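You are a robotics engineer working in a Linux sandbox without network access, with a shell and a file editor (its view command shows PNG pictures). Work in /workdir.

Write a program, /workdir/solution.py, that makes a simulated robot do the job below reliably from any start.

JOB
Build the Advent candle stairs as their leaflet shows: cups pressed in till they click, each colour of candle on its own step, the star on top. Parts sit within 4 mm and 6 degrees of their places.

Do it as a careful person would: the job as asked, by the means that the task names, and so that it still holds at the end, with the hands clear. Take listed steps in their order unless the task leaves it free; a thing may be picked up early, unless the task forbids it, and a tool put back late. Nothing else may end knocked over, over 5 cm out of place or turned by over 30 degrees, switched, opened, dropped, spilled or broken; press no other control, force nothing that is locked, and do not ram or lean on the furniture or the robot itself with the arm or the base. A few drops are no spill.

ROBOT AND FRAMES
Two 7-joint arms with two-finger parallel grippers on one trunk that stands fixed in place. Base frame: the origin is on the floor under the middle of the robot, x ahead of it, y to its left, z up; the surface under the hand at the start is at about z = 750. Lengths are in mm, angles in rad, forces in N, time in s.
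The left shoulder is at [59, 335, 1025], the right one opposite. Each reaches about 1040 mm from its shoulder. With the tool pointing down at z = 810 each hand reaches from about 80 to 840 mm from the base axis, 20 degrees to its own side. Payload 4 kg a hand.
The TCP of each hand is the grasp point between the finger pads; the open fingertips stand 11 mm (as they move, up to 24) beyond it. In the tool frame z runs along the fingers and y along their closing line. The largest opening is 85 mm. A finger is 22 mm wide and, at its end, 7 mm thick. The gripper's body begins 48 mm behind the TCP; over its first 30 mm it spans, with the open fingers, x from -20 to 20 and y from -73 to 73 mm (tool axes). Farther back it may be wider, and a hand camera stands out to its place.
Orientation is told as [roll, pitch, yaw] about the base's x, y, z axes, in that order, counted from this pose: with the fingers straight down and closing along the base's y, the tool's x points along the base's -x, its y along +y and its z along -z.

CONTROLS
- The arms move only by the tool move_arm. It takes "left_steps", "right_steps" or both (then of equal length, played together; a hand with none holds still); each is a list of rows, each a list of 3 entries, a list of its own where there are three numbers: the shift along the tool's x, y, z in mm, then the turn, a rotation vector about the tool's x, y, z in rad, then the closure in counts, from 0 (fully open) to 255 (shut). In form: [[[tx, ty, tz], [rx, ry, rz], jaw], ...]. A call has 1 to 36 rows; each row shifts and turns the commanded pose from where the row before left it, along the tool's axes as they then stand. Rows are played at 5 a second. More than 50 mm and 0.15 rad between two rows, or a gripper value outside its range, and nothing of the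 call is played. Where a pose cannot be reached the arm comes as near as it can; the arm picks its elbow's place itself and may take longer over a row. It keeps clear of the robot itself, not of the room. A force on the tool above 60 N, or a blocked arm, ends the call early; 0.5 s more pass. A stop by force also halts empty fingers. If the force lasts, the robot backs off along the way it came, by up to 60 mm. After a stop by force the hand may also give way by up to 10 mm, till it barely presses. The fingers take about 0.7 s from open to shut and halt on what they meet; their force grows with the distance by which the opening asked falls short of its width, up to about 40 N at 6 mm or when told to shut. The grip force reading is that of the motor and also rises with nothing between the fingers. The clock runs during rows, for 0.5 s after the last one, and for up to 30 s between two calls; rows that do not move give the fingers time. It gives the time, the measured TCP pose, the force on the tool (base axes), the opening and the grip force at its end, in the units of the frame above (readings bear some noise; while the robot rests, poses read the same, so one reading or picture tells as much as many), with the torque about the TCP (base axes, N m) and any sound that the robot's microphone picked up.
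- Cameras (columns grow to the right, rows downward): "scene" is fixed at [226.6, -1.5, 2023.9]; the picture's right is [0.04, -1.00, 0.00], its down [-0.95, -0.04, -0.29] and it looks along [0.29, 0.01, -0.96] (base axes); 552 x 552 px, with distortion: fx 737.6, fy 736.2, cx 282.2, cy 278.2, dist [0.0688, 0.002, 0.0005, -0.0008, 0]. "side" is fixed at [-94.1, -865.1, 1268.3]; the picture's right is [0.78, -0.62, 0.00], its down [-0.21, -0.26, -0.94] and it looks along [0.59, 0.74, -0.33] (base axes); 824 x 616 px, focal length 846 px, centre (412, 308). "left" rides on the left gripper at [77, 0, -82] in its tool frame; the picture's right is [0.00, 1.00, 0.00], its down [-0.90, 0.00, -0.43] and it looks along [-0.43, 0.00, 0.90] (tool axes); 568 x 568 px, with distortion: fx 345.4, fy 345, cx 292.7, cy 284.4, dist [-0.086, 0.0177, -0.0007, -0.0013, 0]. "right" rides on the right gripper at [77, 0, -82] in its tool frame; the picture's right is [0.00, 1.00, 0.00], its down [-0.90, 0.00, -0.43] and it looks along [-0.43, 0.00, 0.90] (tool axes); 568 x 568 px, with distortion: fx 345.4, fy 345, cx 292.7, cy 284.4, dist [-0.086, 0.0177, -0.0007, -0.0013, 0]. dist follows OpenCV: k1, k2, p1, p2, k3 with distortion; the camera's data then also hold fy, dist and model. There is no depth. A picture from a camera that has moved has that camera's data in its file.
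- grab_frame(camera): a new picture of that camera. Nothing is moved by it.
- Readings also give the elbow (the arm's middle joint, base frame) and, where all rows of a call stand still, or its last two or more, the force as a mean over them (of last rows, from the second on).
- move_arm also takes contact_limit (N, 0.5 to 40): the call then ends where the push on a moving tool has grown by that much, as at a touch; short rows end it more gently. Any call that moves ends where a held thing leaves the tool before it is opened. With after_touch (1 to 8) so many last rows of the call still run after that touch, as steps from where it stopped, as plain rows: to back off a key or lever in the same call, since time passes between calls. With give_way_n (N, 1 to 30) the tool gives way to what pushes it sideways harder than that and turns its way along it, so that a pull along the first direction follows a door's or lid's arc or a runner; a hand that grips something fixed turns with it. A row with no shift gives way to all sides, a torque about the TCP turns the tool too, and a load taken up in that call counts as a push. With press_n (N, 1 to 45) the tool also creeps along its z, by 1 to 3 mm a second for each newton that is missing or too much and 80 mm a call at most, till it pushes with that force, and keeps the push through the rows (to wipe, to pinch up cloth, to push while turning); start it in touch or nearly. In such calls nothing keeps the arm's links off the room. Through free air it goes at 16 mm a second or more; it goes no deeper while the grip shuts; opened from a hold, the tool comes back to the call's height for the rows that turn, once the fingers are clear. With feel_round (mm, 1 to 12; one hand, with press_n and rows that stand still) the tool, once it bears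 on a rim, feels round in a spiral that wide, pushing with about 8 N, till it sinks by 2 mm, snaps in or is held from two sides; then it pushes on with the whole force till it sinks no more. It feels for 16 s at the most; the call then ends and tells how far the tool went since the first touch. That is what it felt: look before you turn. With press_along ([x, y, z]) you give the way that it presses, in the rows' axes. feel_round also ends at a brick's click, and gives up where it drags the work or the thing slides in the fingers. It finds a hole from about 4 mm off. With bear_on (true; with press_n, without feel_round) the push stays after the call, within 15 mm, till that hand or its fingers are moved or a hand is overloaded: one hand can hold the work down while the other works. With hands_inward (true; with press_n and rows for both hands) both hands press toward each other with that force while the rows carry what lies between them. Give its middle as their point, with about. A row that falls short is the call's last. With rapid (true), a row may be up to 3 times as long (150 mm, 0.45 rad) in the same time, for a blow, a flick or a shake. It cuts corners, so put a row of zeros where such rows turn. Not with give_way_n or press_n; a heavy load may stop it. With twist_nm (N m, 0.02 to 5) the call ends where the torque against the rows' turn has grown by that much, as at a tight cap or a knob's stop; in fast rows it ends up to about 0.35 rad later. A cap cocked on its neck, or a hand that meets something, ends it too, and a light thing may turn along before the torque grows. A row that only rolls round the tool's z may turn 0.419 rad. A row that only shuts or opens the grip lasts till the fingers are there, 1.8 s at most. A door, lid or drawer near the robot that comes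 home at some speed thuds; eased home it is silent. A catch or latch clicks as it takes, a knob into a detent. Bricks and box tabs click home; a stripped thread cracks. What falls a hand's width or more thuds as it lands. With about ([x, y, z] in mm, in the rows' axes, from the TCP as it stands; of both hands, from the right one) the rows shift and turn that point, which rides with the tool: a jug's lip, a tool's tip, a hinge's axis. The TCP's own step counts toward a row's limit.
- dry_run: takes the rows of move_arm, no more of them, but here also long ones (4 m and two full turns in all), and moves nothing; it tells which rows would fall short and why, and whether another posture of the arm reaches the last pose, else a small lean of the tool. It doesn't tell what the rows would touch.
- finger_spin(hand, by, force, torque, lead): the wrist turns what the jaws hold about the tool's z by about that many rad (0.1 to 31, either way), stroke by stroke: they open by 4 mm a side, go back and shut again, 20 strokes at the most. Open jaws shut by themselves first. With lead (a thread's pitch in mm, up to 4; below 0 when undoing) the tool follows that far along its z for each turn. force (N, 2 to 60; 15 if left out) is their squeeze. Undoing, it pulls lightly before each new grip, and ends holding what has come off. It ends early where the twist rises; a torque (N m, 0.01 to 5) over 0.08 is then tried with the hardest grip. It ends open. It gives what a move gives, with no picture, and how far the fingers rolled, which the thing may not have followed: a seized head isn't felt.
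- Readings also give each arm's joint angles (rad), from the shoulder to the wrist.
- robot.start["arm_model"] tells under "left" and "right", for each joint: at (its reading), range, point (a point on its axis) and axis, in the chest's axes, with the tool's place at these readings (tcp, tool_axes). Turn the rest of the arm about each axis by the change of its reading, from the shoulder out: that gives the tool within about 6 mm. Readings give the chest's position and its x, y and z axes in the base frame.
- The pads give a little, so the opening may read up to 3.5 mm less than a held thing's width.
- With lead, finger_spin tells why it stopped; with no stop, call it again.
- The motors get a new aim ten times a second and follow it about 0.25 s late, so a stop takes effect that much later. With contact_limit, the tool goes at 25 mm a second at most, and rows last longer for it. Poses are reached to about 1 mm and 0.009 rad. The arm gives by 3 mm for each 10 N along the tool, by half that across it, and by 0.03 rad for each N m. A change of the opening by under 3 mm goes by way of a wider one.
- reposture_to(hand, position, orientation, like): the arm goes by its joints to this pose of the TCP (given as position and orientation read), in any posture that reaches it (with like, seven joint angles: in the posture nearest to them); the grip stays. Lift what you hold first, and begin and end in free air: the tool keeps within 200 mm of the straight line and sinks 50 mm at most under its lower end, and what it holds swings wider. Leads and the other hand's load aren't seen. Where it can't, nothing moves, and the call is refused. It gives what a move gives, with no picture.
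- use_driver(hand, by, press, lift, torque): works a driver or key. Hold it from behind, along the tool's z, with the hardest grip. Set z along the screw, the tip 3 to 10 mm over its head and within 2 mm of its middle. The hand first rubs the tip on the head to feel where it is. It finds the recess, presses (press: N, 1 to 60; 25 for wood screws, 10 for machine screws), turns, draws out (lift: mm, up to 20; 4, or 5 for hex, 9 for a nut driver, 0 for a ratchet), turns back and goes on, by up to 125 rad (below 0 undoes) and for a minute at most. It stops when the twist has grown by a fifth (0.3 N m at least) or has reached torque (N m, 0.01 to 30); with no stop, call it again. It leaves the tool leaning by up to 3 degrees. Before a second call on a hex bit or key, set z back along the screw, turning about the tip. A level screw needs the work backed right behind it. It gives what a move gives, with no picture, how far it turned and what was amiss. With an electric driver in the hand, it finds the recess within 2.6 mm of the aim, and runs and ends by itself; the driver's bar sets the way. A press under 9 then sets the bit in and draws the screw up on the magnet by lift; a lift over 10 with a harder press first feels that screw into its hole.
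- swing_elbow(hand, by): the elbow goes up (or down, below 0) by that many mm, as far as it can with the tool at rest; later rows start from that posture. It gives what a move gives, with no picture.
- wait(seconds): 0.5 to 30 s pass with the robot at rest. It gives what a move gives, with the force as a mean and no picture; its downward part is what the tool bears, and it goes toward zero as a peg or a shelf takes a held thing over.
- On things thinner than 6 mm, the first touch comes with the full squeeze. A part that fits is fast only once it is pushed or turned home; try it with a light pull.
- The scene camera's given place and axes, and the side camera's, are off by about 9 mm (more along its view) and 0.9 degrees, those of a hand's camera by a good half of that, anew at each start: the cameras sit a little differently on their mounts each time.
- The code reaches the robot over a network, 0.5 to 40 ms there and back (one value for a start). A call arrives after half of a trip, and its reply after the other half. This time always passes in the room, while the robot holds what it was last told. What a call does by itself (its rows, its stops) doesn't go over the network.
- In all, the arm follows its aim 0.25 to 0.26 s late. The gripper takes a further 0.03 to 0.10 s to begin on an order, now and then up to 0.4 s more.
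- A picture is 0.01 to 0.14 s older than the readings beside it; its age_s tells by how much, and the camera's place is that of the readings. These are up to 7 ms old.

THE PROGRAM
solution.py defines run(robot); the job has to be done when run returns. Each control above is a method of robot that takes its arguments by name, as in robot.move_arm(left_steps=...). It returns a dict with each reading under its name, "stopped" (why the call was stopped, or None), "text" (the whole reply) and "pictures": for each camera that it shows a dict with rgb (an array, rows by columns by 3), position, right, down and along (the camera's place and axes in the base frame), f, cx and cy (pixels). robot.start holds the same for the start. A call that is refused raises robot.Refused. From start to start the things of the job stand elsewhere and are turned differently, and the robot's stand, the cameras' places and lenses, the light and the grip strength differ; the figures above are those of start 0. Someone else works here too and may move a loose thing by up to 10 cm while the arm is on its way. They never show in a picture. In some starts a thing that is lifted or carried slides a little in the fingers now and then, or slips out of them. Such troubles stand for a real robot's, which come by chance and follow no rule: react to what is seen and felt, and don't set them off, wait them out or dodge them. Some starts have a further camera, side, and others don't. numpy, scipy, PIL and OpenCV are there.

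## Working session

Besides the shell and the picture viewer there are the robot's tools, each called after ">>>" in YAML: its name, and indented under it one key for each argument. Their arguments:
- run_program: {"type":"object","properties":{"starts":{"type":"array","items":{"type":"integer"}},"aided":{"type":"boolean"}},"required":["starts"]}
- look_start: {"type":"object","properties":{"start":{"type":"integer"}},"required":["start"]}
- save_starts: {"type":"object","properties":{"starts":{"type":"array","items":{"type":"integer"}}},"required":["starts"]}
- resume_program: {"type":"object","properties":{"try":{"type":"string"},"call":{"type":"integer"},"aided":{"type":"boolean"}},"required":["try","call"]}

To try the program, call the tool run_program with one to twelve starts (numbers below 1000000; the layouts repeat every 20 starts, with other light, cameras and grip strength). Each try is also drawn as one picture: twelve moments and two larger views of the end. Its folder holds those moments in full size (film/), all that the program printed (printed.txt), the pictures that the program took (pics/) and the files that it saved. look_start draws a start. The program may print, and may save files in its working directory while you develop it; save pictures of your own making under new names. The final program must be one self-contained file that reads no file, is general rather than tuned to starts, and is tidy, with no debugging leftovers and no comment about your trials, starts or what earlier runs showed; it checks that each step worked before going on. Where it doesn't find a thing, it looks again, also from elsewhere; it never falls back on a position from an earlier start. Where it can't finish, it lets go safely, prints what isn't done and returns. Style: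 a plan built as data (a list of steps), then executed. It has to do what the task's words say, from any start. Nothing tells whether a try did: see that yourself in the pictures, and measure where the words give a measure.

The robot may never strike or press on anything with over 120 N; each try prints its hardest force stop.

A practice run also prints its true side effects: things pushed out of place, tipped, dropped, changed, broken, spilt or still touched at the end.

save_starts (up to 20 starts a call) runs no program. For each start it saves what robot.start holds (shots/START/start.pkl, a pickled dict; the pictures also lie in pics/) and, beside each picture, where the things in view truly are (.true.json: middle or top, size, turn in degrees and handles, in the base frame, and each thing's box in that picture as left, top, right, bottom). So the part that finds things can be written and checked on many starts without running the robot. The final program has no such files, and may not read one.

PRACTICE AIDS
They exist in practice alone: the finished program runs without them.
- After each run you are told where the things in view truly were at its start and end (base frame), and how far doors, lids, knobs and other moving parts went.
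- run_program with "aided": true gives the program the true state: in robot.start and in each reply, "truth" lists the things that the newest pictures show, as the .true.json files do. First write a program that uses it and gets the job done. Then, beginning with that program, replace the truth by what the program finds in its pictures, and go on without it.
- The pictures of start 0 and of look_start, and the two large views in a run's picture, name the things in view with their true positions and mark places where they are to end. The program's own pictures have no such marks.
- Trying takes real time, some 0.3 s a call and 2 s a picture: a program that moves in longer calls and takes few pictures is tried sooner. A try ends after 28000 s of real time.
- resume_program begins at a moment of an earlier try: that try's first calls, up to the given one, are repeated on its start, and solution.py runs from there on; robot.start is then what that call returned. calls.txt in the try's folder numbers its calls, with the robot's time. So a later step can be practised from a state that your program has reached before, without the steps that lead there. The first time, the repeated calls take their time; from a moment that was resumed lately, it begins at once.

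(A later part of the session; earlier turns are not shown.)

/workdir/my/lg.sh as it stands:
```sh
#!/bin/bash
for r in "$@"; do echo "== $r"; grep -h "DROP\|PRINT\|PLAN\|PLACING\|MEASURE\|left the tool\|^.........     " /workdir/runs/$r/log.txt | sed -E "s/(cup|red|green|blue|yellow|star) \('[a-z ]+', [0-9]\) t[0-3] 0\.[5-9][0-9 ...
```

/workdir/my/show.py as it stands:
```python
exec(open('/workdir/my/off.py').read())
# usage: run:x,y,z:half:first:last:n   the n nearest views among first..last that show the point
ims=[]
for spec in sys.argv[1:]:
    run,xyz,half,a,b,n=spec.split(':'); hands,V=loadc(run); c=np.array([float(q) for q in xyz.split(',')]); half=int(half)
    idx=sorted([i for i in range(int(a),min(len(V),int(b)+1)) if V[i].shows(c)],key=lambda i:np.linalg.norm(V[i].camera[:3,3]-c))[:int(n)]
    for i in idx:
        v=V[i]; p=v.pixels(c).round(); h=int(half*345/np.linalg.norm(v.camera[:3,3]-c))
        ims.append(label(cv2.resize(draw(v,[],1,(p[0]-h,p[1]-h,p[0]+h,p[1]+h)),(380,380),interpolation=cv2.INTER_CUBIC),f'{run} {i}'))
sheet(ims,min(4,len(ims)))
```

>>> run_program:
  starts: [63,64,65,66,68,71,72,73,74,78]
  aided: true

```text
start 63: the program ran to its end; ended at 1799 s after 813 calls; force stops 0; side effects: cs cup0 was dropped, not set down; cs cup3 was dropped, not set down; picture: runs/012_start63/film.png
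truly, at the start (base frame, mm): stepped holder middle [483.0, 88.0, 786.0], turned -84.0 degrees; advent candle middle [367.0, 273.0, 808.0], turned 98.0 degrees; advent candle middle [484.0, -127.0, 808.0], turned 96.0 degrees; advent candle middle [313.0, 265.0, 808.0], turned 98.0 degrees; advent candle middle [421.0, 281.0, 808.0], turned 98.0 degrees; wooden star middle [404.0, -135.0, 808.0], turned -84.0 degrees; candle cup middle [290.0, 135.0, 768.0], turned -20.0 degrees; candle cup middle [466.0, -261.0, 768.0], turned -25.0 degrees; candle cup middle [584.0, -66.0, 768.0], turned 171.0 degrees; candle cup middle [569.0, 73.0, 768.0], turned -15.0 degrees; star block middle [444.0, -131.0, 765.0], turned -84.0 degrees; candle block middle [367.0, 273.0, 765.0], turned -82.0 degrees; cup block middle [360.0, 70.0, 761.0], turned -90.0 degrees; red tape gun middle [459.0, 537.0, 779.0], turned 5.0 degrees; mould seal middle [490.0, -340.0, 770.0], turned 90.0 degrees; seal rest middle [490.0, -340.0, 761.0], turned 90.0 degrees
truly, at the end (base frame, mm): stepped holder middle [482.0, 87.0, 786.0], turned -84.0 degrees; advent candle middle [471.0, 183.0, 828.0], turned 96.0 degrees; advent candle middle [476.0, 135.0, 840.0], turned 96.0 degrees; advent candle middle [482.0, 88.0, 852.0], turned 135.0 degrees; advent candle middle [487.0, 39.0, 864.0], turned 96.0 degrees; wooden star middle [515.0, -7.0, 828.0], turned -98.0 degrees; candle cup middle [471.0, 183.0, 780.0], turned 1.0 degrees; candle cup middle [482.0, 87.0, 804.0], turned -18.0 degrees; candle cup middle [476.0, 135.0, 792.0], turned 132.0 degrees; candle cup middle [487.0, 39.0, 816.0], turned -64.0 degrees; star block middle [443.0, -131.0, 765.0], turned -84.0 degrees; candle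 stairs leaflet middle [780.0, 20.0, 883.0], turned -84.0 degrees; cup block middle [360.0, 70.0, 761.0], turned -90.0 degrees; red tape gun middle [459.0, 537.0, 779.0], turned 5.0 degrees; brown carton right bottom flap middle [360.0, 740.0, 754.0], turned to -0.0 degrees (shut 90.0, open 0.0); brown carton back bottom flap middle [356.0, 770.0, 761.0], turned to 0.0 degrees (shut 90.0, open 0.0)
truly, parts that move: brown carton right wall turns from 90 (shut) to 0 (open) degrees: 2 at the start, 2 to 2 on the way, 2 at the end; brown carton back wall turns from 90 (shut) to 0 (open) degrees: 178 at the start, 178 to 178 on the way, 178 at the end; brown carton right bottom flap turns from 90 (shut) to 0 (open) degrees: -0 at the start, -0 to -0 on the way, -0 at the end; brown carton back bottom flap turns from 90 (shut) to 0 (open) degrees: 0 at the start, 0 to 0 on the way, 0 at the end; brown carton back top flap turns from 90 (shut) to 0 (open) degrees: 0 at the start, 0 to 0 on the way, 0 at the end; brown carton right top flap turns from 90 (shut) to 0 (open) degrees: -0 at the start, -0 to -0 on the way, -0 at the end
cup on step 1: the cup has slipped out of the left hand
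cup on step 2: the cup has slipped out of the left hand
cup on step 4: the cup has slipped out of the left hand
green candle on step 3: the candle has slipped out of the left hand
star on step 5: the star has slipped out of the right hand
star on step 5: the star is not where it was seen
star on step 5: the star is not where it was seen
star on step 5: the star is not where it was seen
star on step 5: the star is not where it was seen
star on step 5: the star is not where it was seen
star on step 5: the star is not where it was seen
on.py", line 1896, in _cap
    if j.count.count(step) > 6: raise RuntimeError('too many surveys')
                                ^^^^^^^^^^^^^^^^^^^^^^^^^^^^^^^^^^^^^^
RuntimeError: too many surveys

start 64: the program ran to its end; ended at 1461 s after 738 calls; force stops 0; side effects: none; picture: runs/012_start64/film.png
truly, at the start (base frame, mm): stepped holder middle [524.0, -3.0, 786.0], turned -118.0 degrees; advent candle middle [350.0, 186.0, 808.0], turned 90.0 degrees; advent candle middle [587.0, -271.0, 808.0], turned 123.0 degrees; advent candle middle [295.0, 186.0, 808.0], turned 90.0 degrees; advent candle middle [405.0, 186.0, 808.0], turned 90.0 degrees; wooden star middle [520.0, -315.0, 808.0], turned -57.0 degrees; candle cup middle [460.0, 299.0, 768.0], turned -54.0 degrees; candle cup middle [304.0, -299.0, 768.0], turned 118.0 degrees; candle cup middle [294.0, -69.0, 768.0], turned -44.0 degrees; candle cup middle [341.0, -221.0, 768.0], turned 170.0 degrees; cup block middle [360.0, -30.0, 761.0], turned -90.0 degrees; candle block middle [350.0, 186.0, 765.0], turned -90.0 degrees; star block middle [554.0, -293.0, 765.0], turned -57.0 degrees; mould seal middle [490.0, -440.0, 770.0], turned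 90.0 degrees; red tape gun middle [458.0, 437.0, 779.0], turned 5.0 degrees; seal rest middle [490.0, -440.0, 761.0], turned 90.0 degrees
truly, at the end (base frame, mm): stepped holder middle [521.0, -2.0, 786.0], turned -120.0 degrees; advent candle middle [569.0, 81.0, 828.0], turned 90.0 degrees; advent candle middle [545.0, 40.0, 840.0], turned 121.0 degrees; advent candle middle [521.0, -2.0, 852.0], turned 70.0 degrees; advent candle middle [498.0, -44.0, 864.0], turned 90.0 degrees; wooden star middle [474.0, -86.0, 850.0], turned 61.0 degrees; candle cup middle [569.0, 81.0, 780.0], turned -117.0 degrees; candle cup middle [498.0, -44.0, 816.0], turned 29.0 degrees; candle cup middle [545.0, 39.0, 792.0], turned 30.0 degrees; candle cup middle [521.0, -2.0, 804.0], turned -76.0 degrees; upper mould half middle [370.0, -600.0, 774.0], turned 90.0 degrees; wick pin middle [530.0, -729.0, 807.0], turned 90.0 degrees; brown carton back bottom flap middle [356.0, 670.0, 761.0], turned to 0.0 degrees (shut 90.0, open 0.0); brown carton right bottom flap middle [360.0, 640.0, 754.0], turned to -0.0 degrees (shut 90.0, open 0.0); lower mould half middle [390.0, -480.0, 770.0], turned 90.0 degrees; brown carton back wall middle [440.0, 670.0, 761.0], turned to 178.0 degrees (shut 90.0, open 0.0)
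truly, parts that move: brown carton back bottom flap turns from 90 (shut) to 0 (open) degrees: 0 at the start, 0 to 0 on the way, 0 at the end; brown carton right bottom flap turns from 90 (shut) to 0 (open) degrees: -0 at the start, -0 to -0 on the way, -0 at the end; brown carton back wall turns from 90 (shut) to 0 (open) degrees: 178 at the start, 178 to 178 on the way, 178 at the end; brown carton right wall turns from 90 (shut) to 0 (open) degrees: 2 at the start, 2 to 2 on the way, 2 at the end; brown carton right top flap turns from 90 (shut) to 0 (open) degrees: -0 at the start, -0 to -0 on the way, -0 at the end
cup on step 1: the cup is not where it was seen
cup on step 1: the cup has slipped out of the left hand
cup on step 2: the cup has slipped out of the right hand
cup on step 3: the cup has slipped out of the right hand
red candle on step 1: the candle has slipped out of the left hand
star on step 5: the star has slipped out of the right hand
star on step 5: the star has slipped out of the right hand
star on step 5: the star does not go into the holder
star on step 5: the star is not where it was seen
The candle stairs are built.

start 65: the program ran to its end; ended at 895 s after 448 calls; force stops 0; side effects: none; picture: runs/012_start65/film.png
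truly, at the start (base frame, mm): stepped holder middle [472.0, 111.0, 786.0], turned -103.0 degrees; advent candle middle [437.0, 322.0, 808.0], turned 114.0 degrees; advent candle middle [489.0, -156.0, 808.0], turned 117.0 degrees; advent candle middle [387.0, 299.0, 808.0], turned 114.0 degrees; advent candle middle [487.0, 344.0, 808.0], turned 114.0 degrees; wooden star middle [418.0, -192.0, 808.0], turned -63.0 degrees; candle cup middle [361.0, -21.0, 768.0], turned 32.0 degrees; candle cup middle [293.0, -121.0, 768.0], turned -43.0 degrees; candle cup middle [451.0, -62.0, 768.0], turned 159.0 degrees; candle cup middle [378.0, 188.0, 768.0], turned -98.0 degrees; star block middle [454.0, -174.0, 765.0], turned -63.0 degrees; candle stairs leaflet middle [673.0, 96.0, 883.0], turned -87.0 degrees; candle block middle [437.0, 322.0, 765.0], turned -66.0 degrees; mould seal middle [440.0, -340.0, 770.0], turned 90.0 degrees; seal rest middle [440.0, -340.0, 761.0], turned 90.0 degrees; cup block middle [310.0, 70.0, 761.0], turned -90.0 degrees
truly, at the end (base frame, mm): stepped holder middle [472.0, 111.0, 786.0], turned -103.0 degrees; advent candle middle [492.0, 204.0, 828.0], turned 107.0 degrees; advent candle middle [482.0, 158.0, 840.0], turned -176.0 degrees; advent candle middle [472.0, 111.0, 852.0], turned 107.0 degrees; advent candle middle [461.0, 64.0, 864.0], turned 107.0 degrees; wooden star middle [451.0, 17.0, 850.0], turned -103.0 degrees; candle cup middle [483.0, 158.0, 792.0], turned 139.0 degrees; candle cup middle [462.0, 64.0, 816.0], turned -41.0 degrees; candle cup middle [472.0, 111.0, 804.0], turned 179.0 degrees; candle cup middle [493.0, 205.0, 780.0], turned -163.0 degrees; wick pin middle [480.0, -629.0, 807.0], turned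 90.0 degrees; red tape gun middle [408.0, 537.0, 779.0], turned 5.0 degrees; upper mould half middle [320.0, -500.0, 774.0], turned 90.0 degrees; pin block middle [480.0, -630.0, 767.0], turned -90.0 degrees; lower mould half middle [340.0, -380.0, 770.0], turned 90.0 degrees; mould seal middle [440.0, -340.0, 770.0], turned 90.0 degrees
truly, parts that move: brown carton right wall turns from 90 (shut) to 0 (open) degrees: 2 at the start, 2 to 2 on the way, 2 at the end; brown carton right bottom flap turns from 90 (shut) to 0 (open) degrees: -0 at the start, -0 to -0 on the way, -0 at the end
cup on step 1: the cup has slipped out of the left hand
cup on step 2: the cup has slipped out of the left hand
cup on step 3: the cup has slipped out of the left hand
yellow candle on step 2: the candle has slipped out of the right hand
The candle stairs are built.

start 66: the program ran to its end; ended at 1424 s after 667 calls; force stops 0; side effects: cs star is still touched; picture: runs/012_start66/film.png
truly, at the start (base frame, mm): stepped holder middle [477.0, -14.0, 786.0], turned -93.0 degrees; advent candle middle [380.0, 221.0, 808.0], turned 72.0 degrees; advent candle middle [458.0, -296.0, 808.0], turned 71.0 degrees; advent candle middle [328.0, 238.0, 808.0], turned 72.0 degrees; advent candle middle [433.0, 204.0, 808.0], turned 72.0 degrees; wooden star middle [382.0, -270.0, 808.0], turned -109.0 degrees; candle cup middle [267.0, -186.0, 768.0], turned -91.0 degrees; candle cup middle [388.0, 124.0, 768.0], turned 142.0 degrees; candle cup middle [396.0, -12.0, 768.0], turned 99.0 degrees; candle cup middle [496.0, -190.0, 768.0], turned -175.0 degrees; star block middle [420.0, -283.0, 765.0], turned -109.0 degrees; mould seal middle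 [440.0, -440.0, 770.0], turned 90.0 degrees; seal rest middle [440.0, -440.0, 761.0], turned 90.0 degrees; candle block middle [380.0, 221.0, 765.0], turned -108.0 degrees; lower mould half middle [340.0, -480.0, 770.0], turned 90.0 degrees; cup block middle [310.0, -30.0, 761.0], turned -90.0 degrees
truly, at the end (base frame, mm): stepped holder middle [477.0, -14.0, 786.0], turned -93.0 degrees; advent candle middle [482.0, 81.0, 828.0], turned 84.0 degrees; advent candle middle [480.0, 33.0, 840.0], turned 73.0 degrees; advent candle middle [477.0, -14.0, 852.0], turned 87.0 degrees; advent candle middle [475.0, -63.0, 864.0], turned 62.0 degrees; wooden star middle [449.0, -159.0, 973.0], turned 55.0 degrees; candle cup middle [475.0, -62.0, 816.0], turned 27.0 degrees; candle cup middle [482.0, 81.0, 780.0], turned 139.0 degrees; candle cup middle [480.0, 33.0, 792.0], turned 175.0 degrees; candle cup middle [477.0, -14.0, 804.0], turned -171.0 degrees; star block middle [420.0, -283.0, 765.0], turned -109.0 degrees; cup block middle [310.0, -30.0, 761.0], turned -90.0 degrees; wick pin middle [480.0, -729.0, 807.0], turned 90.0 degrees; upper mould half middle [320.0, -600.0, 774.0], turned 90.0 degrees; candle stairs leaflet middle [716.0, -12.0, 883.0], turned -99.0 degrees; lower mould half middle [340.0, -480.0, 770.0], turned 90.0 degrees
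truly, parts that move: brown carton back wall turns from 90 (shut) to 0 (open) degrees: 178 at the start, 178 to 178 on the way, 178 at the end; brown carton right wall turns from 90 (shut) to 0 (open) degrees: 2 at the start, 2 to 2 on the way, 2 at the end; brown carton right bottom flap turns from 90 (shut) to 0 (open) degrees: -0 at the start, -0 to -0 on the way, -0 at the end; brown carton back bottom flap turns from 90 (shut) to 0 (open) degrees: 0 at the start, 0 to 0 on the way, 0 at the end; brown carton right top flap turns from 90 (shut) to 0 (open) degrees: -0 at the start, -0 to -0 on the way, -0 at the end
cup on step 2: the cup has slipped out of the left hand
cup on step 3: the cup has slipped out of the right hand
cup on step 4: the cup has slipped out of the right hand
red candle on step 1: the candle has slipped out of the left hand
star on step 5: the star has slipped out of the right hand
star on step 5: the star is not where it was seen
star on step 5: the star block is no longer there
star on step 5: the left hand did not get where it was sent
star on step 5: the left hand did not get where it was sent
on.py", line 1896, in _cap
    if j.count.count(step) > 6: raise RuntimeError('too many surveys')
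                                ^^^^^^^^^^^^^^^^^^^^^^^^^^^^^^^^^^^^^^
RuntimeError: too many surveys

start 68: the program ran to its end; ended at 1398 s after 662 calls; force stops 0; side effects: none; picture: runs/012_start68/film.png
truly, at the start (base frame, mm): stepped holder middle [603.0, 45.0, 786.0], turned -71.0 degrees; advent candle middle [614.0, 310.0, 808.0], turned 69.0 degrees; advent candle middle [593.0, -162.0, 808.0], turned 99.0 degrees; advent candle middle [563.0, 330.0, 808.0], turned 69.0 degrees; advent candle middle [665.0, 290.0, 808.0], turned 69.0 degrees; wooden star middle [514.0, -175.0, 808.0], turned -81.0 degrees; candle cup middle [438.0, 315.0, 768.0], turned 109.0 degrees; candle cup middle [490.0, 82.0, 768.0], turned 44.0 degrees; candle cup middle [447.0, 216.0, 768.0], turned -172.0 degrees; candle cup middle [386.0, 247.0, 768.0], turned 177.0 degrees; star block middle [553.0, -169.0, 765.0], turned -81.0 degrees; candle block middle [614.0, 310.0, 765.0], turned -111.0 degrees; cup block middle [410.0, 70.0, 761.0], turned -90.0 degrees; red tape gun middle [509.0, 537.0, 779.0], turned 5.0 degrees; mould seal middle [540.0, -340.0, 770.0], turned 90.0 degrees; seal rest middle [540.0, -340.0, 761.0], turned 90.0 degrees
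truly, at the end (base frame, mm): stepped holder middle [603.0, 45.0, 786.0], turned -71.0 degrees; advent candle middle [572.0, 136.0, 828.0], turned 64.0 degrees; advent candle middle [588.0, 91.0, 840.0], turned 109.0 degrees; advent candle middle [603.0, 45.0, 852.0], turned 64.0 degrees; advent candle middle [619.0, -1.0, 864.0], turned 41.0 degrees; wooden star middle [634.0, -46.0, 850.0], turned -71.0 degrees; candle cup middle [572.0, 136.0, 780.0], turned 112.0 degrees; candle cup middle [603.0, 45.0, 804.0], turned 48.0 degrees; candle cup middle [618.0, 0.0, 816.0], turned 110.0 degrees; candle cup middle [587.0, 91.0, 792.0], turned 143.0 degrees; wick pin middle [579.0, -629.0, 807.0], turned 90.0 degrees; upper mould half middle [420.0, -500.0, 774.0], turned 90.0 degrees; red tape gun middle [509.0, 537.0, 779.0], turned 5.0 degrees; pin block middle [580.0, -630.0, 767.0], turned -90.0 degrees; lower mould half middle [440.0, -380.0, 770.0], turned 90.0 degrees
truly, parts that move: brown carton right bottom flap turns from 90 (shut) to 0 (open) degrees: -0 at the start, -0 to -0 on the way, -0 at the end; brown carton back bottom flap turns from 90 (shut) to 0 (open) degrees: 0 at the start, 0 to 0 on the way, 0 at the end; brown carton right wall turns from 90 (shut) to 0 (open) degrees: 2 at the start, 2 to 2 on the way, 2 at the end; brown carton back top flap turns from 90 (shut) to 0 (open) degrees: 0 at the start, 0 to 0 on the way, 0 at the end; brown carton back wall turns from 90 (shut) to 0 (open) degrees: 178 at the start, 178 to 178 on the way, 178 at the end
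cup on step 2: the cup has slipped out of the left hand
cup on step 3: the cup has slipped out of the left hand
cup on step 3: the hand met something on its way to the cup
cup on step 3: the hand met something on its way to the cup
cup on step 3: the hand met something on its way to the cup
cup on step 3: the hand met something on its way to the cup
cup on step 4: the cup has slipped out of the right hand
blue candle on step 4: the candle has slipped out of the left hand
The candle stairs are built.

start 71: the program ran to its end; ended at 1722 s after 760 calls; force stops 0; side effects: cs cup1 is still touched; picture: runs/012_start71/film.png
truly, at the start (base frame, mm): stepped holder middle [542.0, -15.0, 786.0], turned 105.0 degrees; advent candle middle [435.0, 221.0, 808.0], turned 77.0 degrees; advent candle middle [467.0, -247.0, 808.0], turned 105.0 degrees; advent candle middle [382.0, 233.0, 808.0], turned 77.0 degrees; advent candle middle [489.0, 208.0, 808.0], turned 77.0 degrees; wooden star middle [390.0, -268.0, 808.0], turned -75.0 degrees; candle cup middle [362.0, 105.0, 766.0], turned -129.0 degrees; candle cup middle [300.0, 11.0, 768.0], turned -67.0 degrees; candle cup middle [433.0, -17.0, 768.0], turned 168.0 degrees; candle cup middle [564.0, -222.0, 768.0], turned -128.0 degrees; star block middle [429.0, -257.0, 765.0], turned -75.0 degrees; cup block middle [360.0, -30.0, 761.0], turned -90.0 degrees; candle block middle [435.0, 221.0, 765.0], turned -103.0 degrees; candle stairs leaflet middle [781.0, -119.0, 883.0], turned -89.0 degrees; mould seal middle [490.0, -440.0, 770.0], turned 90.0 degrees; seal rest middle [490.0, -440.0, 761.0], turned 90.0 degrees
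truly, at the end (base frame, mm): stepped holder middle [542.0, -15.0, 786.0], turned 105.0 degrees; advent candle middle [435.0, 221.0, 808.0], turned 77.0 degrees; advent candle middle [467.0, -247.0, 808.0], turned 105.0 degrees; advent candle middle [382.0, 233.0, 808.0], turned 77.0 degrees; advent candle middle [489.0, 208.0, 808.0], turned 77.0 degrees; wooden star middle [390.0, -268.0, 808.0], turned -75.0 degrees; candle cup middle [362.0, 105.0, 766.0], turned -129.0 degrees; candle cup middle [555.0, -65.0, 828.0], turned 45.0 degrees; candle cup middle [552.0, -52.0, 800.0], turned 147.0 degrees; candle cup middle [567.0, -107.0, 780.0], turned -144.0 degrees; cup block middle [360.0, -30.0, 761.0], turned -90.0 degrees; candle stairs leaflet middle [781.0, -119.0, 883.0], turned -89.0 degrees; star block middle [429.0, -257.0, 765.0], turned -75.0 degrees; candle block middle [435.0, 221.0, 765.0], turned -103.0 degrees; brown carton back bottom flap middle [356.0, 670.0, 761.0], turned to 0.0 degrees (shut 90.0, open 0.0); brown carton back wall middle [440.0, 670.0, 761.0], turned to 178.0 degrees (shut 90.0, open 0.0)
truly, parts that move: brown carton back wall turns from 90 (shut) to 0 (open) degrees: 178 at the start, 178 to 178 on the way, 178 at the end; brown carton right wall turns from 90 (shut) to 0 (open) degrees: 2 at the start, 2 to 2 on the way, 2 at the end; brown carton right top flap turns from 90 (shut) to 0 (open) degrees: -0 at the start, -0 to -0 on the way, -0 at the end; brown carton back top flap turns from 90 (shut) to 0 (open) degrees: 0 at the start, 0 to 0 on the way, 0 at the end; brown carton back bottom flap turns from 90 (shut) to 0 (open) degrees: 0 at the start, 0 to 0 on the way, 0 at the end; brown carton right bottom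 flap turns from 90 (shut) to 0 (open) degrees: -0 at the start, -0 to -0 on the way, -0 at the end; brown carton front top flap turns from 90 (shut) to 0 (open) degrees: 0 at the start, 0 to 0 on the way, 0 at the end
cup on step 1: the cup has slipped out of the right hand
cup on step 2: the cup has slipped out of the right hand
cup on step 2: the cup met something above the holder
cup on step 2: the cup met something above the holder
cup on step 2: the cup met something above the holder
cup on step 2: the cup met something above the holder
cup on step 2: the cup met something above the holder
cup on step 2: the cup met something above the holder
on.py", line 1896, in _cap
    if j.count.count(step) > 6: raise RuntimeError('too many surveys')
                                ^^^^^^^^^^^^^^^^^^^^^^^^^^^^^^^^^^^^^^
RuntimeError: too many surveys

start 72: the program ran to its end; ended at 1061 s after 532 calls; force stops 0; side effects: none; picture: runs/012_start72/film.png
truly, at the start (base frame, mm): stepped holder middle [545.0, 7.0, 786.0], turned 96.0 degrees; advent candle middle [492.0, 255.0, 808.0], turned 114.0 degrees; advent candle middle [553.0, -223.0, 808.0], turned 69.0 degrees; advent candle middle [442.0, 232.0, 808.0], turned 114.0 degrees; advent candle middle [542.0, 277.0, 808.0], turned 114.0 degrees; wooden star middle [478.0, -194.0, 808.0], turned -111.0 degrees; candle cup middle [361.0, -187.0, 768.0], turned -152.0 degrees; candle cup middle [336.0, 260.0, 768.0], turned -66.0 degrees; candle cup middle [445.0, -53.0, 766.0], turned 92.0 degrees; candle cup middle [289.0, 5.0, 768.0], turned -87.0 degrees; star block middle [515.0, -208.0, 765.0], turned -111.0 degrees; candle block middle [492.0, 255.0, 765.0], turned -66.0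 degrees; mould seal middle [490.0, -390.0, 770.0], turned 90.0 degrees; seal rest middle [490.0, -390.0, 761.0], turned 90.0 degrees; cup block middle [384.0, 45.0, 761.0], turned -82.0 degrees; candle stairs leaflet middle [759.0, -60.0, 883.0], turned -75.0 degrees
truly, at the end (base frame, mm): stepped holder middle [545.0, 8.0, 786.0], turned 96.0 degrees; advent candle middle [554.0, -88.0, 828.0], turned 112.0 degrees; advent candle middle [550.0, -40.0, 840.0], turned -9.0 degrees; advent candle middle [545.0, 8.0, 852.0], turned 126.0 degrees; advent candle middle [540.0, 56.0, 864.0], turned 111.0 degrees; wooden star middle [535.0, 103.0, 850.0], turned -83.0 degrees; candle cup middle [554.0, -88.0, 780.0], turned -71.0 degrees; candle cup middle [540.0, 56.0, 816.0], turned 179.0 degrees; candle cup middle [549.0, -40.0, 792.0], turned -68.0 degrees; candle cup middle [545.0, 8.0, 804.0], turned -82.0 degrees; wick pin middle [529.0, -679.0, 807.0], turned 90.0 degrees; upper mould half middle [370.0, -550.0, 774.0], turned 90.0 degrees; red tape gun middle [459.0, 487.0, 779.0], turned 5.0 degrees; brown carton right bottom flap middle [360.0, 690.0, 754.0], turned to -0.0 degrees (shut 90.0, open 0.0); brown carton back bottom flap middle [356.0, 720.0, 761.0], turned to 0.0 degrees (shut 90.0, open 0.0); brown carton right wall middle [440.0, 690.0, 754.0], turned to 2.0 degrees (shut 90.0, open 0.0)
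truly, parts that move: brown carton right bottom flap turns from 90 (shut) to 0 (open) degrees: -0 at the start, -0 to -0 on the way, -0 at the end; brown carton back bottom flap turns from 90 (shut) to 0 (open) degrees: 0 at the start, 0 to 0 on the way, 0 at the end; brown carton right wall turns from 90 (shut) to 0 (open) degrees: 2 at the start, 2 to 2 on the way, 2 at the end; brown carton back wall turns from 90 (shut) to 0 (open) degrees: 178 at the start, 178 to 178 on the way, 178 at the end
cup on step 1: the cup has slipped out of the right hand
cup on step 1: the cup has slipped out of the left hand
cup on step 2: the cup has slipped out of the right hand
cup on step 4: the cup has slipped out of the left hand
yellow candle on step 2: the candle has slipped out of the right hand
The candle stairs are built.

start 73: the program ran to its end; ended at 1093 s after 487 calls; force stops 0; side effects: cs blue is still touched; picture: runs/012_start73/film.png
truly, at the start (base frame, mm): stepped holder middle [527.0, -17.0, 786.0], turned -107.0 degrees; advent candle middle [506.0, 223.0, 808.0], turned 95.0 degrees; advent candle middle [549.0, -213.0, 808.0], turned 90.0 degrees; advent candle middle [451.0, 218.0, 808.0], turned 95.0 degrees; advent candle middle [561.0, 227.0, 808.0], turned 95.0 degrees; wooden star middle [469.0, -213.0, 808.0], turned -90.0 degrees; candle cup middle [651.0, -78.0, 768.0], turned -69.0 degrees; candle cup middle [491.0, -327.0, 768.0], turned -78.0 degrees; candle cup middle [342.0, -49.0, 766.0], turned 59.0 degrees; candle cup middle [655.0, -268.0, 768.0], turned 48.0 degrees; star block middle [509.0, -213.0, 765.0], turned -90.0 degrees; candle block middle [506.0, 223.0, 765.0], turned -85.0 degrees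; cup block middle [388.0, -48.0, 761.0], turned -101.0 degrees; mould seal middle [540.0, -440.0, 770.0], turned 90.0 degrees; red tape gun middle [509.0, 437.0, 779.0], turned 5.0 degrees; seal rest middle [540.0, -440.0, 761.0], turned 90.0 degrees
truly, at the end (base frame, mm): stepped holder middle [527.0, -17.0, 786.0], turned -107.0 degrees; advent candle middle [556.0, 74.0, 828.0], turned 88.0 degrees; advent candle middle [542.0, 28.0, 840.0], turned 88.0 degrees; advent candle middle [527.0, -18.0, 852.0], turned 102.0 degrees; advent candle middle [367.0, 599.0, 1098.0], turned -63.0 degrees; wooden star middle [469.0, -213.0, 808.0], turned -90.0 degrees; candle cup middle [556.0, 74.0, 780.0], turned -178.0 degrees; candle cup middle [513.0, -63.0, 816.0], turned -3.0 degrees; candle cup middle [542.0, 28.0, 792.0], turned 144.0 degrees; candle cup middle [527.0, -18.0, 804.0], turned 45.0 degrees; upper mould half middle [420.0, -600.0, 774.0], turned 90.0 degrees; brown carton back bottom flap middle [406.0, 670.0, 761.0], turned to 0.0 degrees (shut 90.0, open 0.0); brown carton right bottom flap middle [410.0, 640.0, 754.0], turned to -0.0 degrees (shut 90.0, open 0.0); lower mould half middle [440.0, -480.0, 770.0], turned 90.0 degrees; brown carton back wall middle [490.0, 670.0, 761.0], turned to 178.0 degrees (shut 90.0, open 0.0); brown carton right wall middle [490.0, 640.0, 754.0], turned to 2.0 degrees (shut 90.0, open 0.0)
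truly, parts that move: brown carton back bottom flap turns from 90 (shut) to 0 (open) degrees: 0 at the start, 0 to 0 on the way, 0 at the end; brown carton right bottom flap turns from 90 (shut) to 0 (open) degrees: -0 at the start, -0 to -0 on the way, -0 at the end; brown carton back wall turns from 90 (shut) to 0 (open) degrees: 178 at the start, 178 to 178 on the way, 178 at the end; brown carton right wall turns from 90 (shut) to 0 (open) degrees: 2 at the start, 2 to 2 on the way, 2 at the end; brown carton right top flap turns from 90 (shut) to 0 (open) degrees: -0 at the start, -0 to -0 on the way, -0 at the end; brown carton back top flap turns from 90 (shut) to 0 (open) degrees: 0 at the start, 0 to 0 on the way, 0 at the end
cup on step 1: the cup has slipped out of the right hand
cup on step 2: the cup has slipped out of the right hand
cup on step 4: the cup has slipped out of the right hand
blue candle on step 4: the candle has slipped out of the left hand
blue candle on step 4: the candle is not where it was seen
blue candle on step 4: the holder is no longer there
blue candle on step 4: it found no way there; nothing moved
blue candle on step 4: it found no way there; nothing moved
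blue candle on step 4: it found no way there; nothing moved
blue candle on step 4: it found no way there; nothing moved
on.py", line 1896, in _cap
    if j.count.count(step) > 6: raise RuntimeError('too many surveys')
                                ^^^^^^^^^^^^^^^^^^^^^^^^^^^^^^^^^^^^^^
RuntimeError: too many surveys

start 74: the program ran to its end; ended at 1382 s after 709 calls; force stops 0; side effects: cs star is still touched; picture: runs/012_start74/film.png
truly, at the start (base frame, mm): stepped holder middle [544.0, 39.0, 786.0], turned 113.0 degrees; advent candle middle [464.0, 246.0, 808.0], turned 71.0 degrees; advent candle middle [519.0, -211.0, 808.0], turned 94.0 degrees; advent candle middle [412.0, 264.0, 808.0], turned 71.0 degrees; advent candle middle [516.0, 228.0, 808.0], turned 71.0 degrees; wooden star middle [439.0, -216.0, 808.0], turned -86.0 degrees; candle cup middle [356.0, -129.0, 768.0], turned 120.0 degrees; candle cup middle [419.0, -120.0, 768.0], turned -4.0 degrees; candle cup middle [545.0, -122.0, 768.0], turned 4.0 degrees; candle cup middle [478.0, -136.0, 768.0], turned 92.0 degrees; candle block middle [464.0, 246.0, 765.0], turned -109.0 degrees; star block middle [479.0, -214.0, 765.0], turned -86.0 degrees; cup block middle [410.0, 20.0, 761.0], turned -90.0 degrees; mould seal middle [540.0, -390.0, 770.0], turned 90.0 degrees; lower mould half middle [440.0, -430.0, 770.0], turned 90.0 degrees; seal rest middle [540.0, -390.0, 761.0], turned 90.0 degrees
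truly, at the end (base frame, mm): stepped holder middle [544.0, 39.0, 786.0], turned 113.0 degrees; advent candle middle [582.0, -50.0, 828.0], turned 68.0 degrees; advent candle middle [563.0, -5.0, 840.0], turned 103.0 degrees; advent candle middle [545.0, 39.0, 852.0], turned 68.0 degrees; advent candle middle [526.0, 82.0, 864.0], turned 68.0 degrees; wooden star middle [500.0, 234.0, 1060.0], turned -113.0 degrees; candle cup middle [526.0, 83.0, 816.0], turned 108.0 degrees; candle cup middle [544.0, 39.0, 804.0], turned 68.0 degrees; candle cup middle [582.0, -50.0, 780.0], turned -4.0 degrees; candle cup middle [563.0, -5.0, 792.0], turned 28.0 degrees; candle block middle [464.0, 247.0, 765.0], turned -109.0 degrees; upper mould half middle [420.0, -550.0, 774.0], turned 90.0 degrees; wick pin middle [580.0, -679.0, 807.0], turned 90.0 degrees; lower mould half middle [440.0, -430.0, 770.0], turned 90.0 degrees; cup block middle [409.0, 20.0, 761.0], turned -90.0 degrees; pin block middle [580.0, -680.0, 767.0], turned -90.0 degrees
truly, parts that move: brown carton right bottom flap turns from 90 (shut) to 0 (open) degrees: -0 at the start, -0 to -0 on the way, -0 at the end; brown carton back bottom flap turns from 90 (shut) to 0 (open) degrees: 0 at the start, 0 to 0 on the way, 0 at the end; brown carton right wall turns from 90 (shut) to 0 (open) degrees: 2 at the start, 2 to 2 on the way, 2 at the end; brown carton back wall turns from 90 (shut) to 0 (open) degrees: 178 at the start, 178 to 178 on the way, 178 at the end
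cup on step 2: the cup has slipped out of the right hand
cup on step 3: the cup has slipped out of the right hand
cup on step 4: the cup has slipped out of the right hand
cup on step 4: there is no way to take hold of the cup
yellow candle on step 2: the candle has slipped out of the right hand
star on step 5: the star has slipped out of the left hand
star on step 5: the star does not go into the holder
star on step 5: it found no way there; nothing moved
star on step 5: it found no way there; nothing moved
star on step 5: the star is not where it was seen
star on step 5: the star block is no longer there
star on step 5: the star has slipped out of the left hand
on.py", line 1896, in _cap
    if j.count.count(step) > 6: raise RuntimeError('too many surveys')
                                ^^^^^^^^^^^^^^^^^^^^^^^^^^^^^^^^^^^^^^
RuntimeError: too many surveys

start 78: the program ran to its end; ended at 880 s after 436 calls; force stops 0; side effects: none; picture: runs/012_start78/film.png
truly, at the start (base frame, mm): stepped holder middle [548.0, 5.0, 786.0], turned -78.0 degrees; advent candle middle [364.0, 226.0, 808.0], turned 82.0 degrees; advent candle middle [597.0, -250.0, 808.0], turned 71.0 degrees; advent candle middle [309.0, 234.0, 808.0], turned 82.0 degrees; advent candle middle [418.0, 218.0, 808.0], turned 82.0 degrees; wooden star middle [522.0, -224.0, 808.0], turned -109.0 degrees; candle cup middle [359.0, -84.0, 766.0], turned 163.0 degrees; candle cup middle [609.0, 177.0, 768.0], turned 147.0 degrees; candle cup middle [300.0, 22.0, 768.0], turned -28.0 degrees; candle cup middle [447.0, 8.0, 768.0], turned 90.0 degrees; candle block middle [364.0, 226.0, 765.0], turned -98.0 degrees; candle stairs leaflet middle [754.0, 112.0, 883.0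], turned -90.0 degrees; cup block middle [364.0, 48.0, 761.0], turned -91.0 degrees; red tape gun middle [458.0, 487.0, 779.0], turned 5.0 degrees; star block middle [560.0, -237.0, 765.0], turned -109.0 degrees; mould seal middle [490.0, -390.0, 770.0], turned 90.0 degrees
truly, at the end (base frame, mm): stepped holder middle [549.0, 5.0, 786.0], turned -78.0 degrees; advent candle middle [529.0, 99.0, 828.0], turned 87.0 degrees; advent candle middle [538.0, 52.0, 840.0], turned 72.0 degrees; advent candle middle [548.0, 5.0, 852.0], turned 132.0 degrees; advent candle middle [559.0, -42.0, 864.0], turned 87.0 degrees; wooden star middle [569.0, -89.0, 850.0], turned -78.0 degrees; candle cup middle [559.0, -42.0, 816.0], turned 154.0 degrees; candle cup middle [528.0, 99.0, 780.0], turned -178.0 degrees; candle cup middle [538.0, 52.0, 792.0], turned -91.0 degrees; candle cup middle [549.0, 5.0, 804.0], turned -57.0 degrees; wick pin middle [530.0, -679.0, 807.0], turned 90.0 degrees; upper mould half middle [370.0, -550.0, 774.0], turned 90.0 degrees; red tape gun middle [458.0, 487.0, 779.0], turned 5.0 degrees; brown carton right bottom flap middle [360.0, 690.0, 754.0], turned to -0.0 degrees (shut 90.0, open 0.0); brown carton back bottom flap middle [356.0, 720.0, 761.0], turned to 0.0 degrees (shut 90.0, open 0.0); brown carton right wall middle [440.0, 690.0, 754.0], turned to 2.0 degrees (shut 90.0, open 0.0)
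truly, parts that move: brown carton right bottom flap turns from 90 (shut) to 0 (open) degrees: -0 at the start, -0 to -0 on the way, -0 at the end; brown carton back bottom flap turns from 90 (shut) to 0 (open) degrees: 0 at the start, 0 to 0 on the way, 0 at the end; brown carton right wall turns from 90 (shut) to 0 (open) degrees: 2 at the start, 2 to 2 on the way, 2 at the end; brown carton back wall turns from 90 (shut) to 0 (open) degrees: 178 at the start, 178 to 178 on the way, 178 at the end; brown carton back top flap turns from 90 (shut) to 0 (open) degrees: 0 at the start, 0 to 0 on the way, 0 at the end
cup on step 1: the cup has slipped out of the left hand
cup on step 3: the cup has slipped out of the left hand
cup on step 4: the cup has slipped out of the left hand
yellow candle on step 2: the candle has slipped out of the right hand
The candle stairs are built.
```

```bash
cd /workdir; my/lg.sh 012_start63 012_start66 012_start71 012_start73 012_start74 | cut -c1-130
```

```text
== 012_start63
[135] DROP cup at [350 150 901] step 2/4
[172] cup [568 73 768] t0 0.62; cup [583 -66 768] t0 0.60; cup [349 150 790] t0 0.57; cup [465 -261 768] t0 0.57
[265] DROP cup at [569 72 900 ] step 1/5
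[305] cup [564 33 768] t107 0.63; cup [583 -67 768] t0 0.57; cup [465 -261 768] t0 0.55
[443] PLAN none for cup at [564 32 767]
[494] PLAN shoved
[529] cup [571 26 768] t107 0.57
[529] PLAN cup at [571 26 767] tilt 107 -> [588 -90 773] left cost 41 w38/54 h15 lean 142
[578] DROP cup at [568 22 901 ] step 1/3
[613] cup [610 202 766] t47 0.55
[613] PLAN cup at [609 201 766] tilt 47 -> H3 left cost 11 w26/44 h29 lean -22
[776] DROP green at [314 264 965 ] step 1/4
[931] DROP star at [401 -135 983] step 1/9
[969] star [353 -300 756] t90 0.60
[969] PLAN star at [353 -300 756 ] tilt 90 -> H4 right cost 29 w35/48 h32 lean 53
[1023] MEASURE #101 d[-0 0 -0] r[-0 -0 -0] sup 0 err [0 -0 0] tilt 53.4/53
[1050] ! the star is not where it was seen
[1086] star [638 16 756] t90 0.59
[1086] PLAN star at [638 16 756 ] tilt 90 -> H4 right cost 29 w35/48 h32 lean -60
[1135] MEASURE #114 d[0 0 0] r[-0 -0 0 ] sup 0 err [-0 -0 0] tilt 60.4/61
[1158] ! the star is not where it was seen
[1199] star [515 -7 828] t90 0.62
[1199] PLAN star at [514 -7 828 ] tilt 90 -> H4 right cost 37 w12/30 h68 lean 75
[1224] ! the star is not where it was seen
[1354] PLAN star at [514 -6 828 ] tilt 90 -> H4 right cost 38 w12/30 h68 lean -75
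[1394] ! the star is not where it was seen
[1543] PLAN star at [514 -6 828] tilt 90 -> H4 right cost 39 w12/30 h68 lean 75
[1571] ! the star is not where it was seen
[1762] PLAN star at [514 -6 828] tilt 90 -> H4 right cost 39 w12/30 h68 lean -75
[1799] ! the star is not where it was seen
 ^^^^^^^^^^^^^^^^^^^^^^^^^^^^^^^^^^^^^^
== 012_start66
[167] DROP cup at [438 11 901] step 2/3
[204] cup [267 -186 768] t0 0.66; cup [497 -189 768] t0 0.63; cup [413 19 768] t107 0.58
[204] PLAN cup at [413 18 767] tilt 107 -> H1 left cost 26 w26/44 h31 lean 68
[308] DROP cup at [489 -102 901] step 2/3
[346] cup [490 -101 840] t0 0.63; cup [267 -185 768] t0 0.63
[431] DROP cup at [267 -185 900 ] step 1/4
[465] cup [255 -180 766] t47 0.63
[465] PLAN cup at [254 -179 766] tilt 47 -> H3 left cost 10 w26/44 h28 lean 15
[556] DROP red at [482 82 933] step 3/3
[762] DROP star at [486 -67 986] step 4/5
[803] star [559 -64 756] t90 0.61
[803] PLAN star at [558 -63 756 ] tilt 90 -> [608 180 756] right cost 48 w57/70 h67 lean -75
[906] star [564 180 756] t90 0.65
[906] PLAN star at [564 179 756 ] tilt 90 -> H4 left cost 28 w35/48 h32 lean -53
[971] MEASURE #99 d[-25 -0 -6] r[-0 -53 -0] sup 0 err [-1 -9 24] tilt 0.8/52
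[978] PLACING [540 180 750]
[1033] star [555 181 756] t90 0.65
[1033] PLAN star at [554 180 756 ] tilt 90 -> H4 left cost 38 w35/48 h32 lean -60
[1099] MEASURE #111 d[-0 -0 -0] r[0 -0 -0] sup 0 err [-0 -0 0] tilt 59.7/60
[1126] ! the star is not where it was seen
[1165] star [550 -127 756] t90 0.58
[1165] PLAN star at [550 -126 756 ] tilt 90 -> ('star block', 'star', 0) left cost 38 w35/48 h32 lean 82
[1231] MEASURE #124 d[0 0 0] r[0 0 0] sup 0 err [-0 1 -0] tilt 82.4/84
[1262] ! the star block is no longer there
[1310] PLACING ('star block', 'star', 0)
[1347] MEASURE #138 d[0 0 0] r[0 0 0] sup 0 err [-1 -0 0] tilt 82.5/85
[1352] ! the left hand did not get where it was sent
[1387] PLACING ('star block', 'star', 0)
[1420] MEASURE #147 d[0 0 0] r[0 0 0] sup 0 err [-2 -0 0] tilt 82.2/85
[1424] ! the left hand did not get where it was sent
 ^^^^^^^^^^^^^^^^^^^^^^^^^^^^^^^^^^^^^^
== 012_start71
[130] DROP cup at [563 -220 898 ] step 1/3
[169] cup [433 -18 768] t0 0.59; cup [300 11 768] t0 0.59; cup [555 -220 768] t0 0.58
[230] cup [300 11 768] t0 0.62; cup [555 -220 768] t0 0.60; cup [433 -18 768] t0 0.57
[373] DROP cup at [553 -63 900 ] step 3/3
[413] cup [300 11 768] t0 0.58; cup [362 104 766] t47 0.50
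[474] cup [300 11 768] t0 0.59; cup [362 104 766] t47 0.50
[635] ! the cup met something above the holder
[668] cup ('holder', 0) t0 0.41; cup [361 104 766] t47 0.50
[729] cup ('holder', 0) t0 0.49; cup [361 104 766] t47 0.48
[843] PLACING H1
[868] ! the cup met something above the holder
[903] cup ('holder', 0) t0 0.45; cup [362 104 766] t47 0.48
[964] cup [362 104 766] t47 0.48
[1069] PLACING H1
[1091] ! the cup met something above the holder
[1130] cup ('holder', 0) t0 0.43; cup [362 104 766] t47 0.50
[1190] cup ('holder', 0) t0 0.49; cup [362 104 766] t47 0.49
[1290] PLACING H1
[1305] ! the cup met something above the holder
[1339] cup ('holder', 0) t0 0.41; cup [361 104 766] t47 0.50
[1388] cup ('holder', 0) t0 0.49; cup [361 104 766] t47 0.49
[1484] PLACING H1
[1513] ! the cup met something above the holder
[1546] cup ('holder', 0) t0 0.46; cup [362 104 766] t47 0.49
[1607] cup [362 104 766] t47 0.48
[1702] PLACING H1
[1722] ! the cup met something above the holder
 ^^^^^^^^^^^^^^^^^^^^^^^^^^^^^^^^^^^^^^
== 012_start73
[127] DROP cup at [651 -77 901 ] step 1/4
[163] cup [491 -327 768] t0 0.63; cup [342 -49 766] t47 0.62; cup [655 -268 768] t0 0.62; cup [637 -78 766] t47 0.62
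[163] PLAN cup at [636 -78 766] tilt 47 -> H0 right cost 11 w26/44 h28 lean -15
[230] PLAN cup at [341 -49 766] tilt 47 -> H1 right cost 10 w26/44 h28 lean 15
[257] DROP cup at [340 -49 899] step 1/6
[301] cup [332 -46 766] t47 0.63; cup [491 -327 768] t0 0.62; cup [655 -268 768] t0 0.60
[301] PLAN cup at [332 -46 766] tilt 47 -> H1 left cost 9 w26/44 h28 lean 15
[434] SLIP
[473] cup [505 -320 766] t47 0.60
[473] PLAN cup at [504 -320 766] tilt 47 -> H3 right cost 11 w26/44 h29 lean 22
[700] DROP blue at [548 156 977] step 2/5
[846] PLAN blue at [545 122 774] tilt 62 -> H3 left cost 26 w20/36 h40 lean -68
[875] ! the candle is not where it was seen
[914] cup ('holder', 0) t0 0.48; 
[1022] PLAN blue at [542 114 779] tilt 63 -> H3 left cost 29 w20/36 h40 lean -68
[1079] ! the holder is no longer there
[1090] ! it found no way there; nothing moved
[1091] ! it found no way there; nothing moved
[1092] ! it found no way there; nothing moved
[1092] ! it found no way there; nothing moved
 ^^^^^^^^^^^^^^^^^^^^^^^^^^^^^^^^^^^^^^
== 012_start74
[183] DROP cup at [477 -136 899 ] step 1/3
[218] cup [356 -128 768] t0 0.58; cup [419 -120 768] t0 0.56; cup [493 -137 766] t47 0.55
[218] PLAN cup at [493 -137 766] tilt 47 -> H1 right cost 16 w26/44 h29 lean 22
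[317] DROP cup at [417 -119 902 ] step 1/4
[355] cup [353 -130 768] t0 0.57; cup [388 -117 766] t47 0.56
[355] PLAN cup at [388 -116 766] tilt 47 -> H2 left cost 20 w26/34 h29 lean 22
[451] DROP cup at [483 30 900 ] step 4/5
[491] cup [498 18 766] t47 0.57
[491] PLAN none for cup at [498 17 766]
[491] ! there is no way to take hold of the cup
[548] cup [498 18 766] t47 0.59
[548] PLAN none for cup at [497 17 766]
[593] PLAN shoved
[631] cup [486 41 766] t47 0.58
[631] PLAN none for cup at [485 41 766]
[674] PLAN shoved
[707] cup [468 21 766] t47 0.59
[707] PLAN cup at [467 21 766] tilt 47 -> H3 left cost 17 w26/34 h29 lean 22
[770] MEASURE #73 d[0 0 0] r[0 0 -0] sup 0 err [-0 -0 -0] tilt 22.5/22
[857] DROP yellow at [519 -209 952] step 1/4
[1049] DROP star at [439 -214 983] step 1/4
[1090] star [357 -219 756] t90 0.60
[1090] PLAN star at [357 -219 756 ] tilt 90 -> H4 left cost 28 w35/48 h32 lean -45
[1118] PLAN star at [356 -218 756 ] tilt 90 -> H4 left cost 30 w35/48 h32 lean -53
[1142] MEASURE #115 d[0 0 0] r[0 0 0] sup 0 err [0 0 0] tilt 52.5/52
[1183] ! the star does not go into the holder
[1186] ! it found no way there; nothing moved
[1188] ! it found no way there; nothing moved
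[1219] cup ('holder', 3) t0 0.48; 
[1219] PLACING H4
[1239] MEASURE #130 d[3 -0 -3] r[0 3 -0] sup 0 err [0 -0 1] tilt 56.6/57
[1260] ! the star is not where it was seen
[1294] star [586 252 756] t90 0.66
[1294] PLAN star at [586 251 756 ] tilt 90 -> ('star block', 'star', 0) left cost 30 w57/70 h67 lean -68
[1351] MEASURE #143 d[-3 0 8] r[0 -8 0] sup 0 err [2 -0 -1] tilt 58.7/64
[1358] ! the star block is no longer there
 ^^^^^^^^^^^^^^^^^^^^^^^^^^^^^^^^^^^^^^
```

```bash
cd /workdir; ls runs/012_start63 | head -20; grep -n "heard" runs/012_start63/log.txt | cut -c1-110 | head -30; echo; grep -n "heard" runs/012_start65/log.txt | cut -c1-110 | head; python3 my/show.py 012_start71:552,-52,800:75:27:50:4 012_start63:515,-7,828:90:117:140:4
```

```text
cal.pkl
calls.txt
film
film.png
log.txt
pics
printed.txt
shots.pkl
solution.py
11:[ 135.5]    move_arm ['heard: thud']
27:[ 231.9]    move_arm ['heard: snap']
38:[ 265.8]    move_arm ['heard: thud']
54:[ 362.5]    move_arm ['heard: snap']
69:[ 436.8]    move_arm ['heard: snap']
87:[ 578.0]    move_arm ['heard: thud']
103:[ 671.1]    move_arm ['heard: snap']
181:[ 931.2]    move_arm ['heard: thud']
200:[1047.4]    move_arm ['heard: thud']

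11:[ 131.2]    move_arm ['heard: thud']
27:[ 224.9]    move_arm ['heard: snap']
38:[ 259.8]    move_arm ['heard: thud']
54:[ 353.6]    move_arm ['heard: snap']
65:[ 385.4]    move_arm ['heard: thud']
81:[ 482.9]    move_arm ['heard: snap']
99:[ 527.7]    move_arm ['heard: snap']
```

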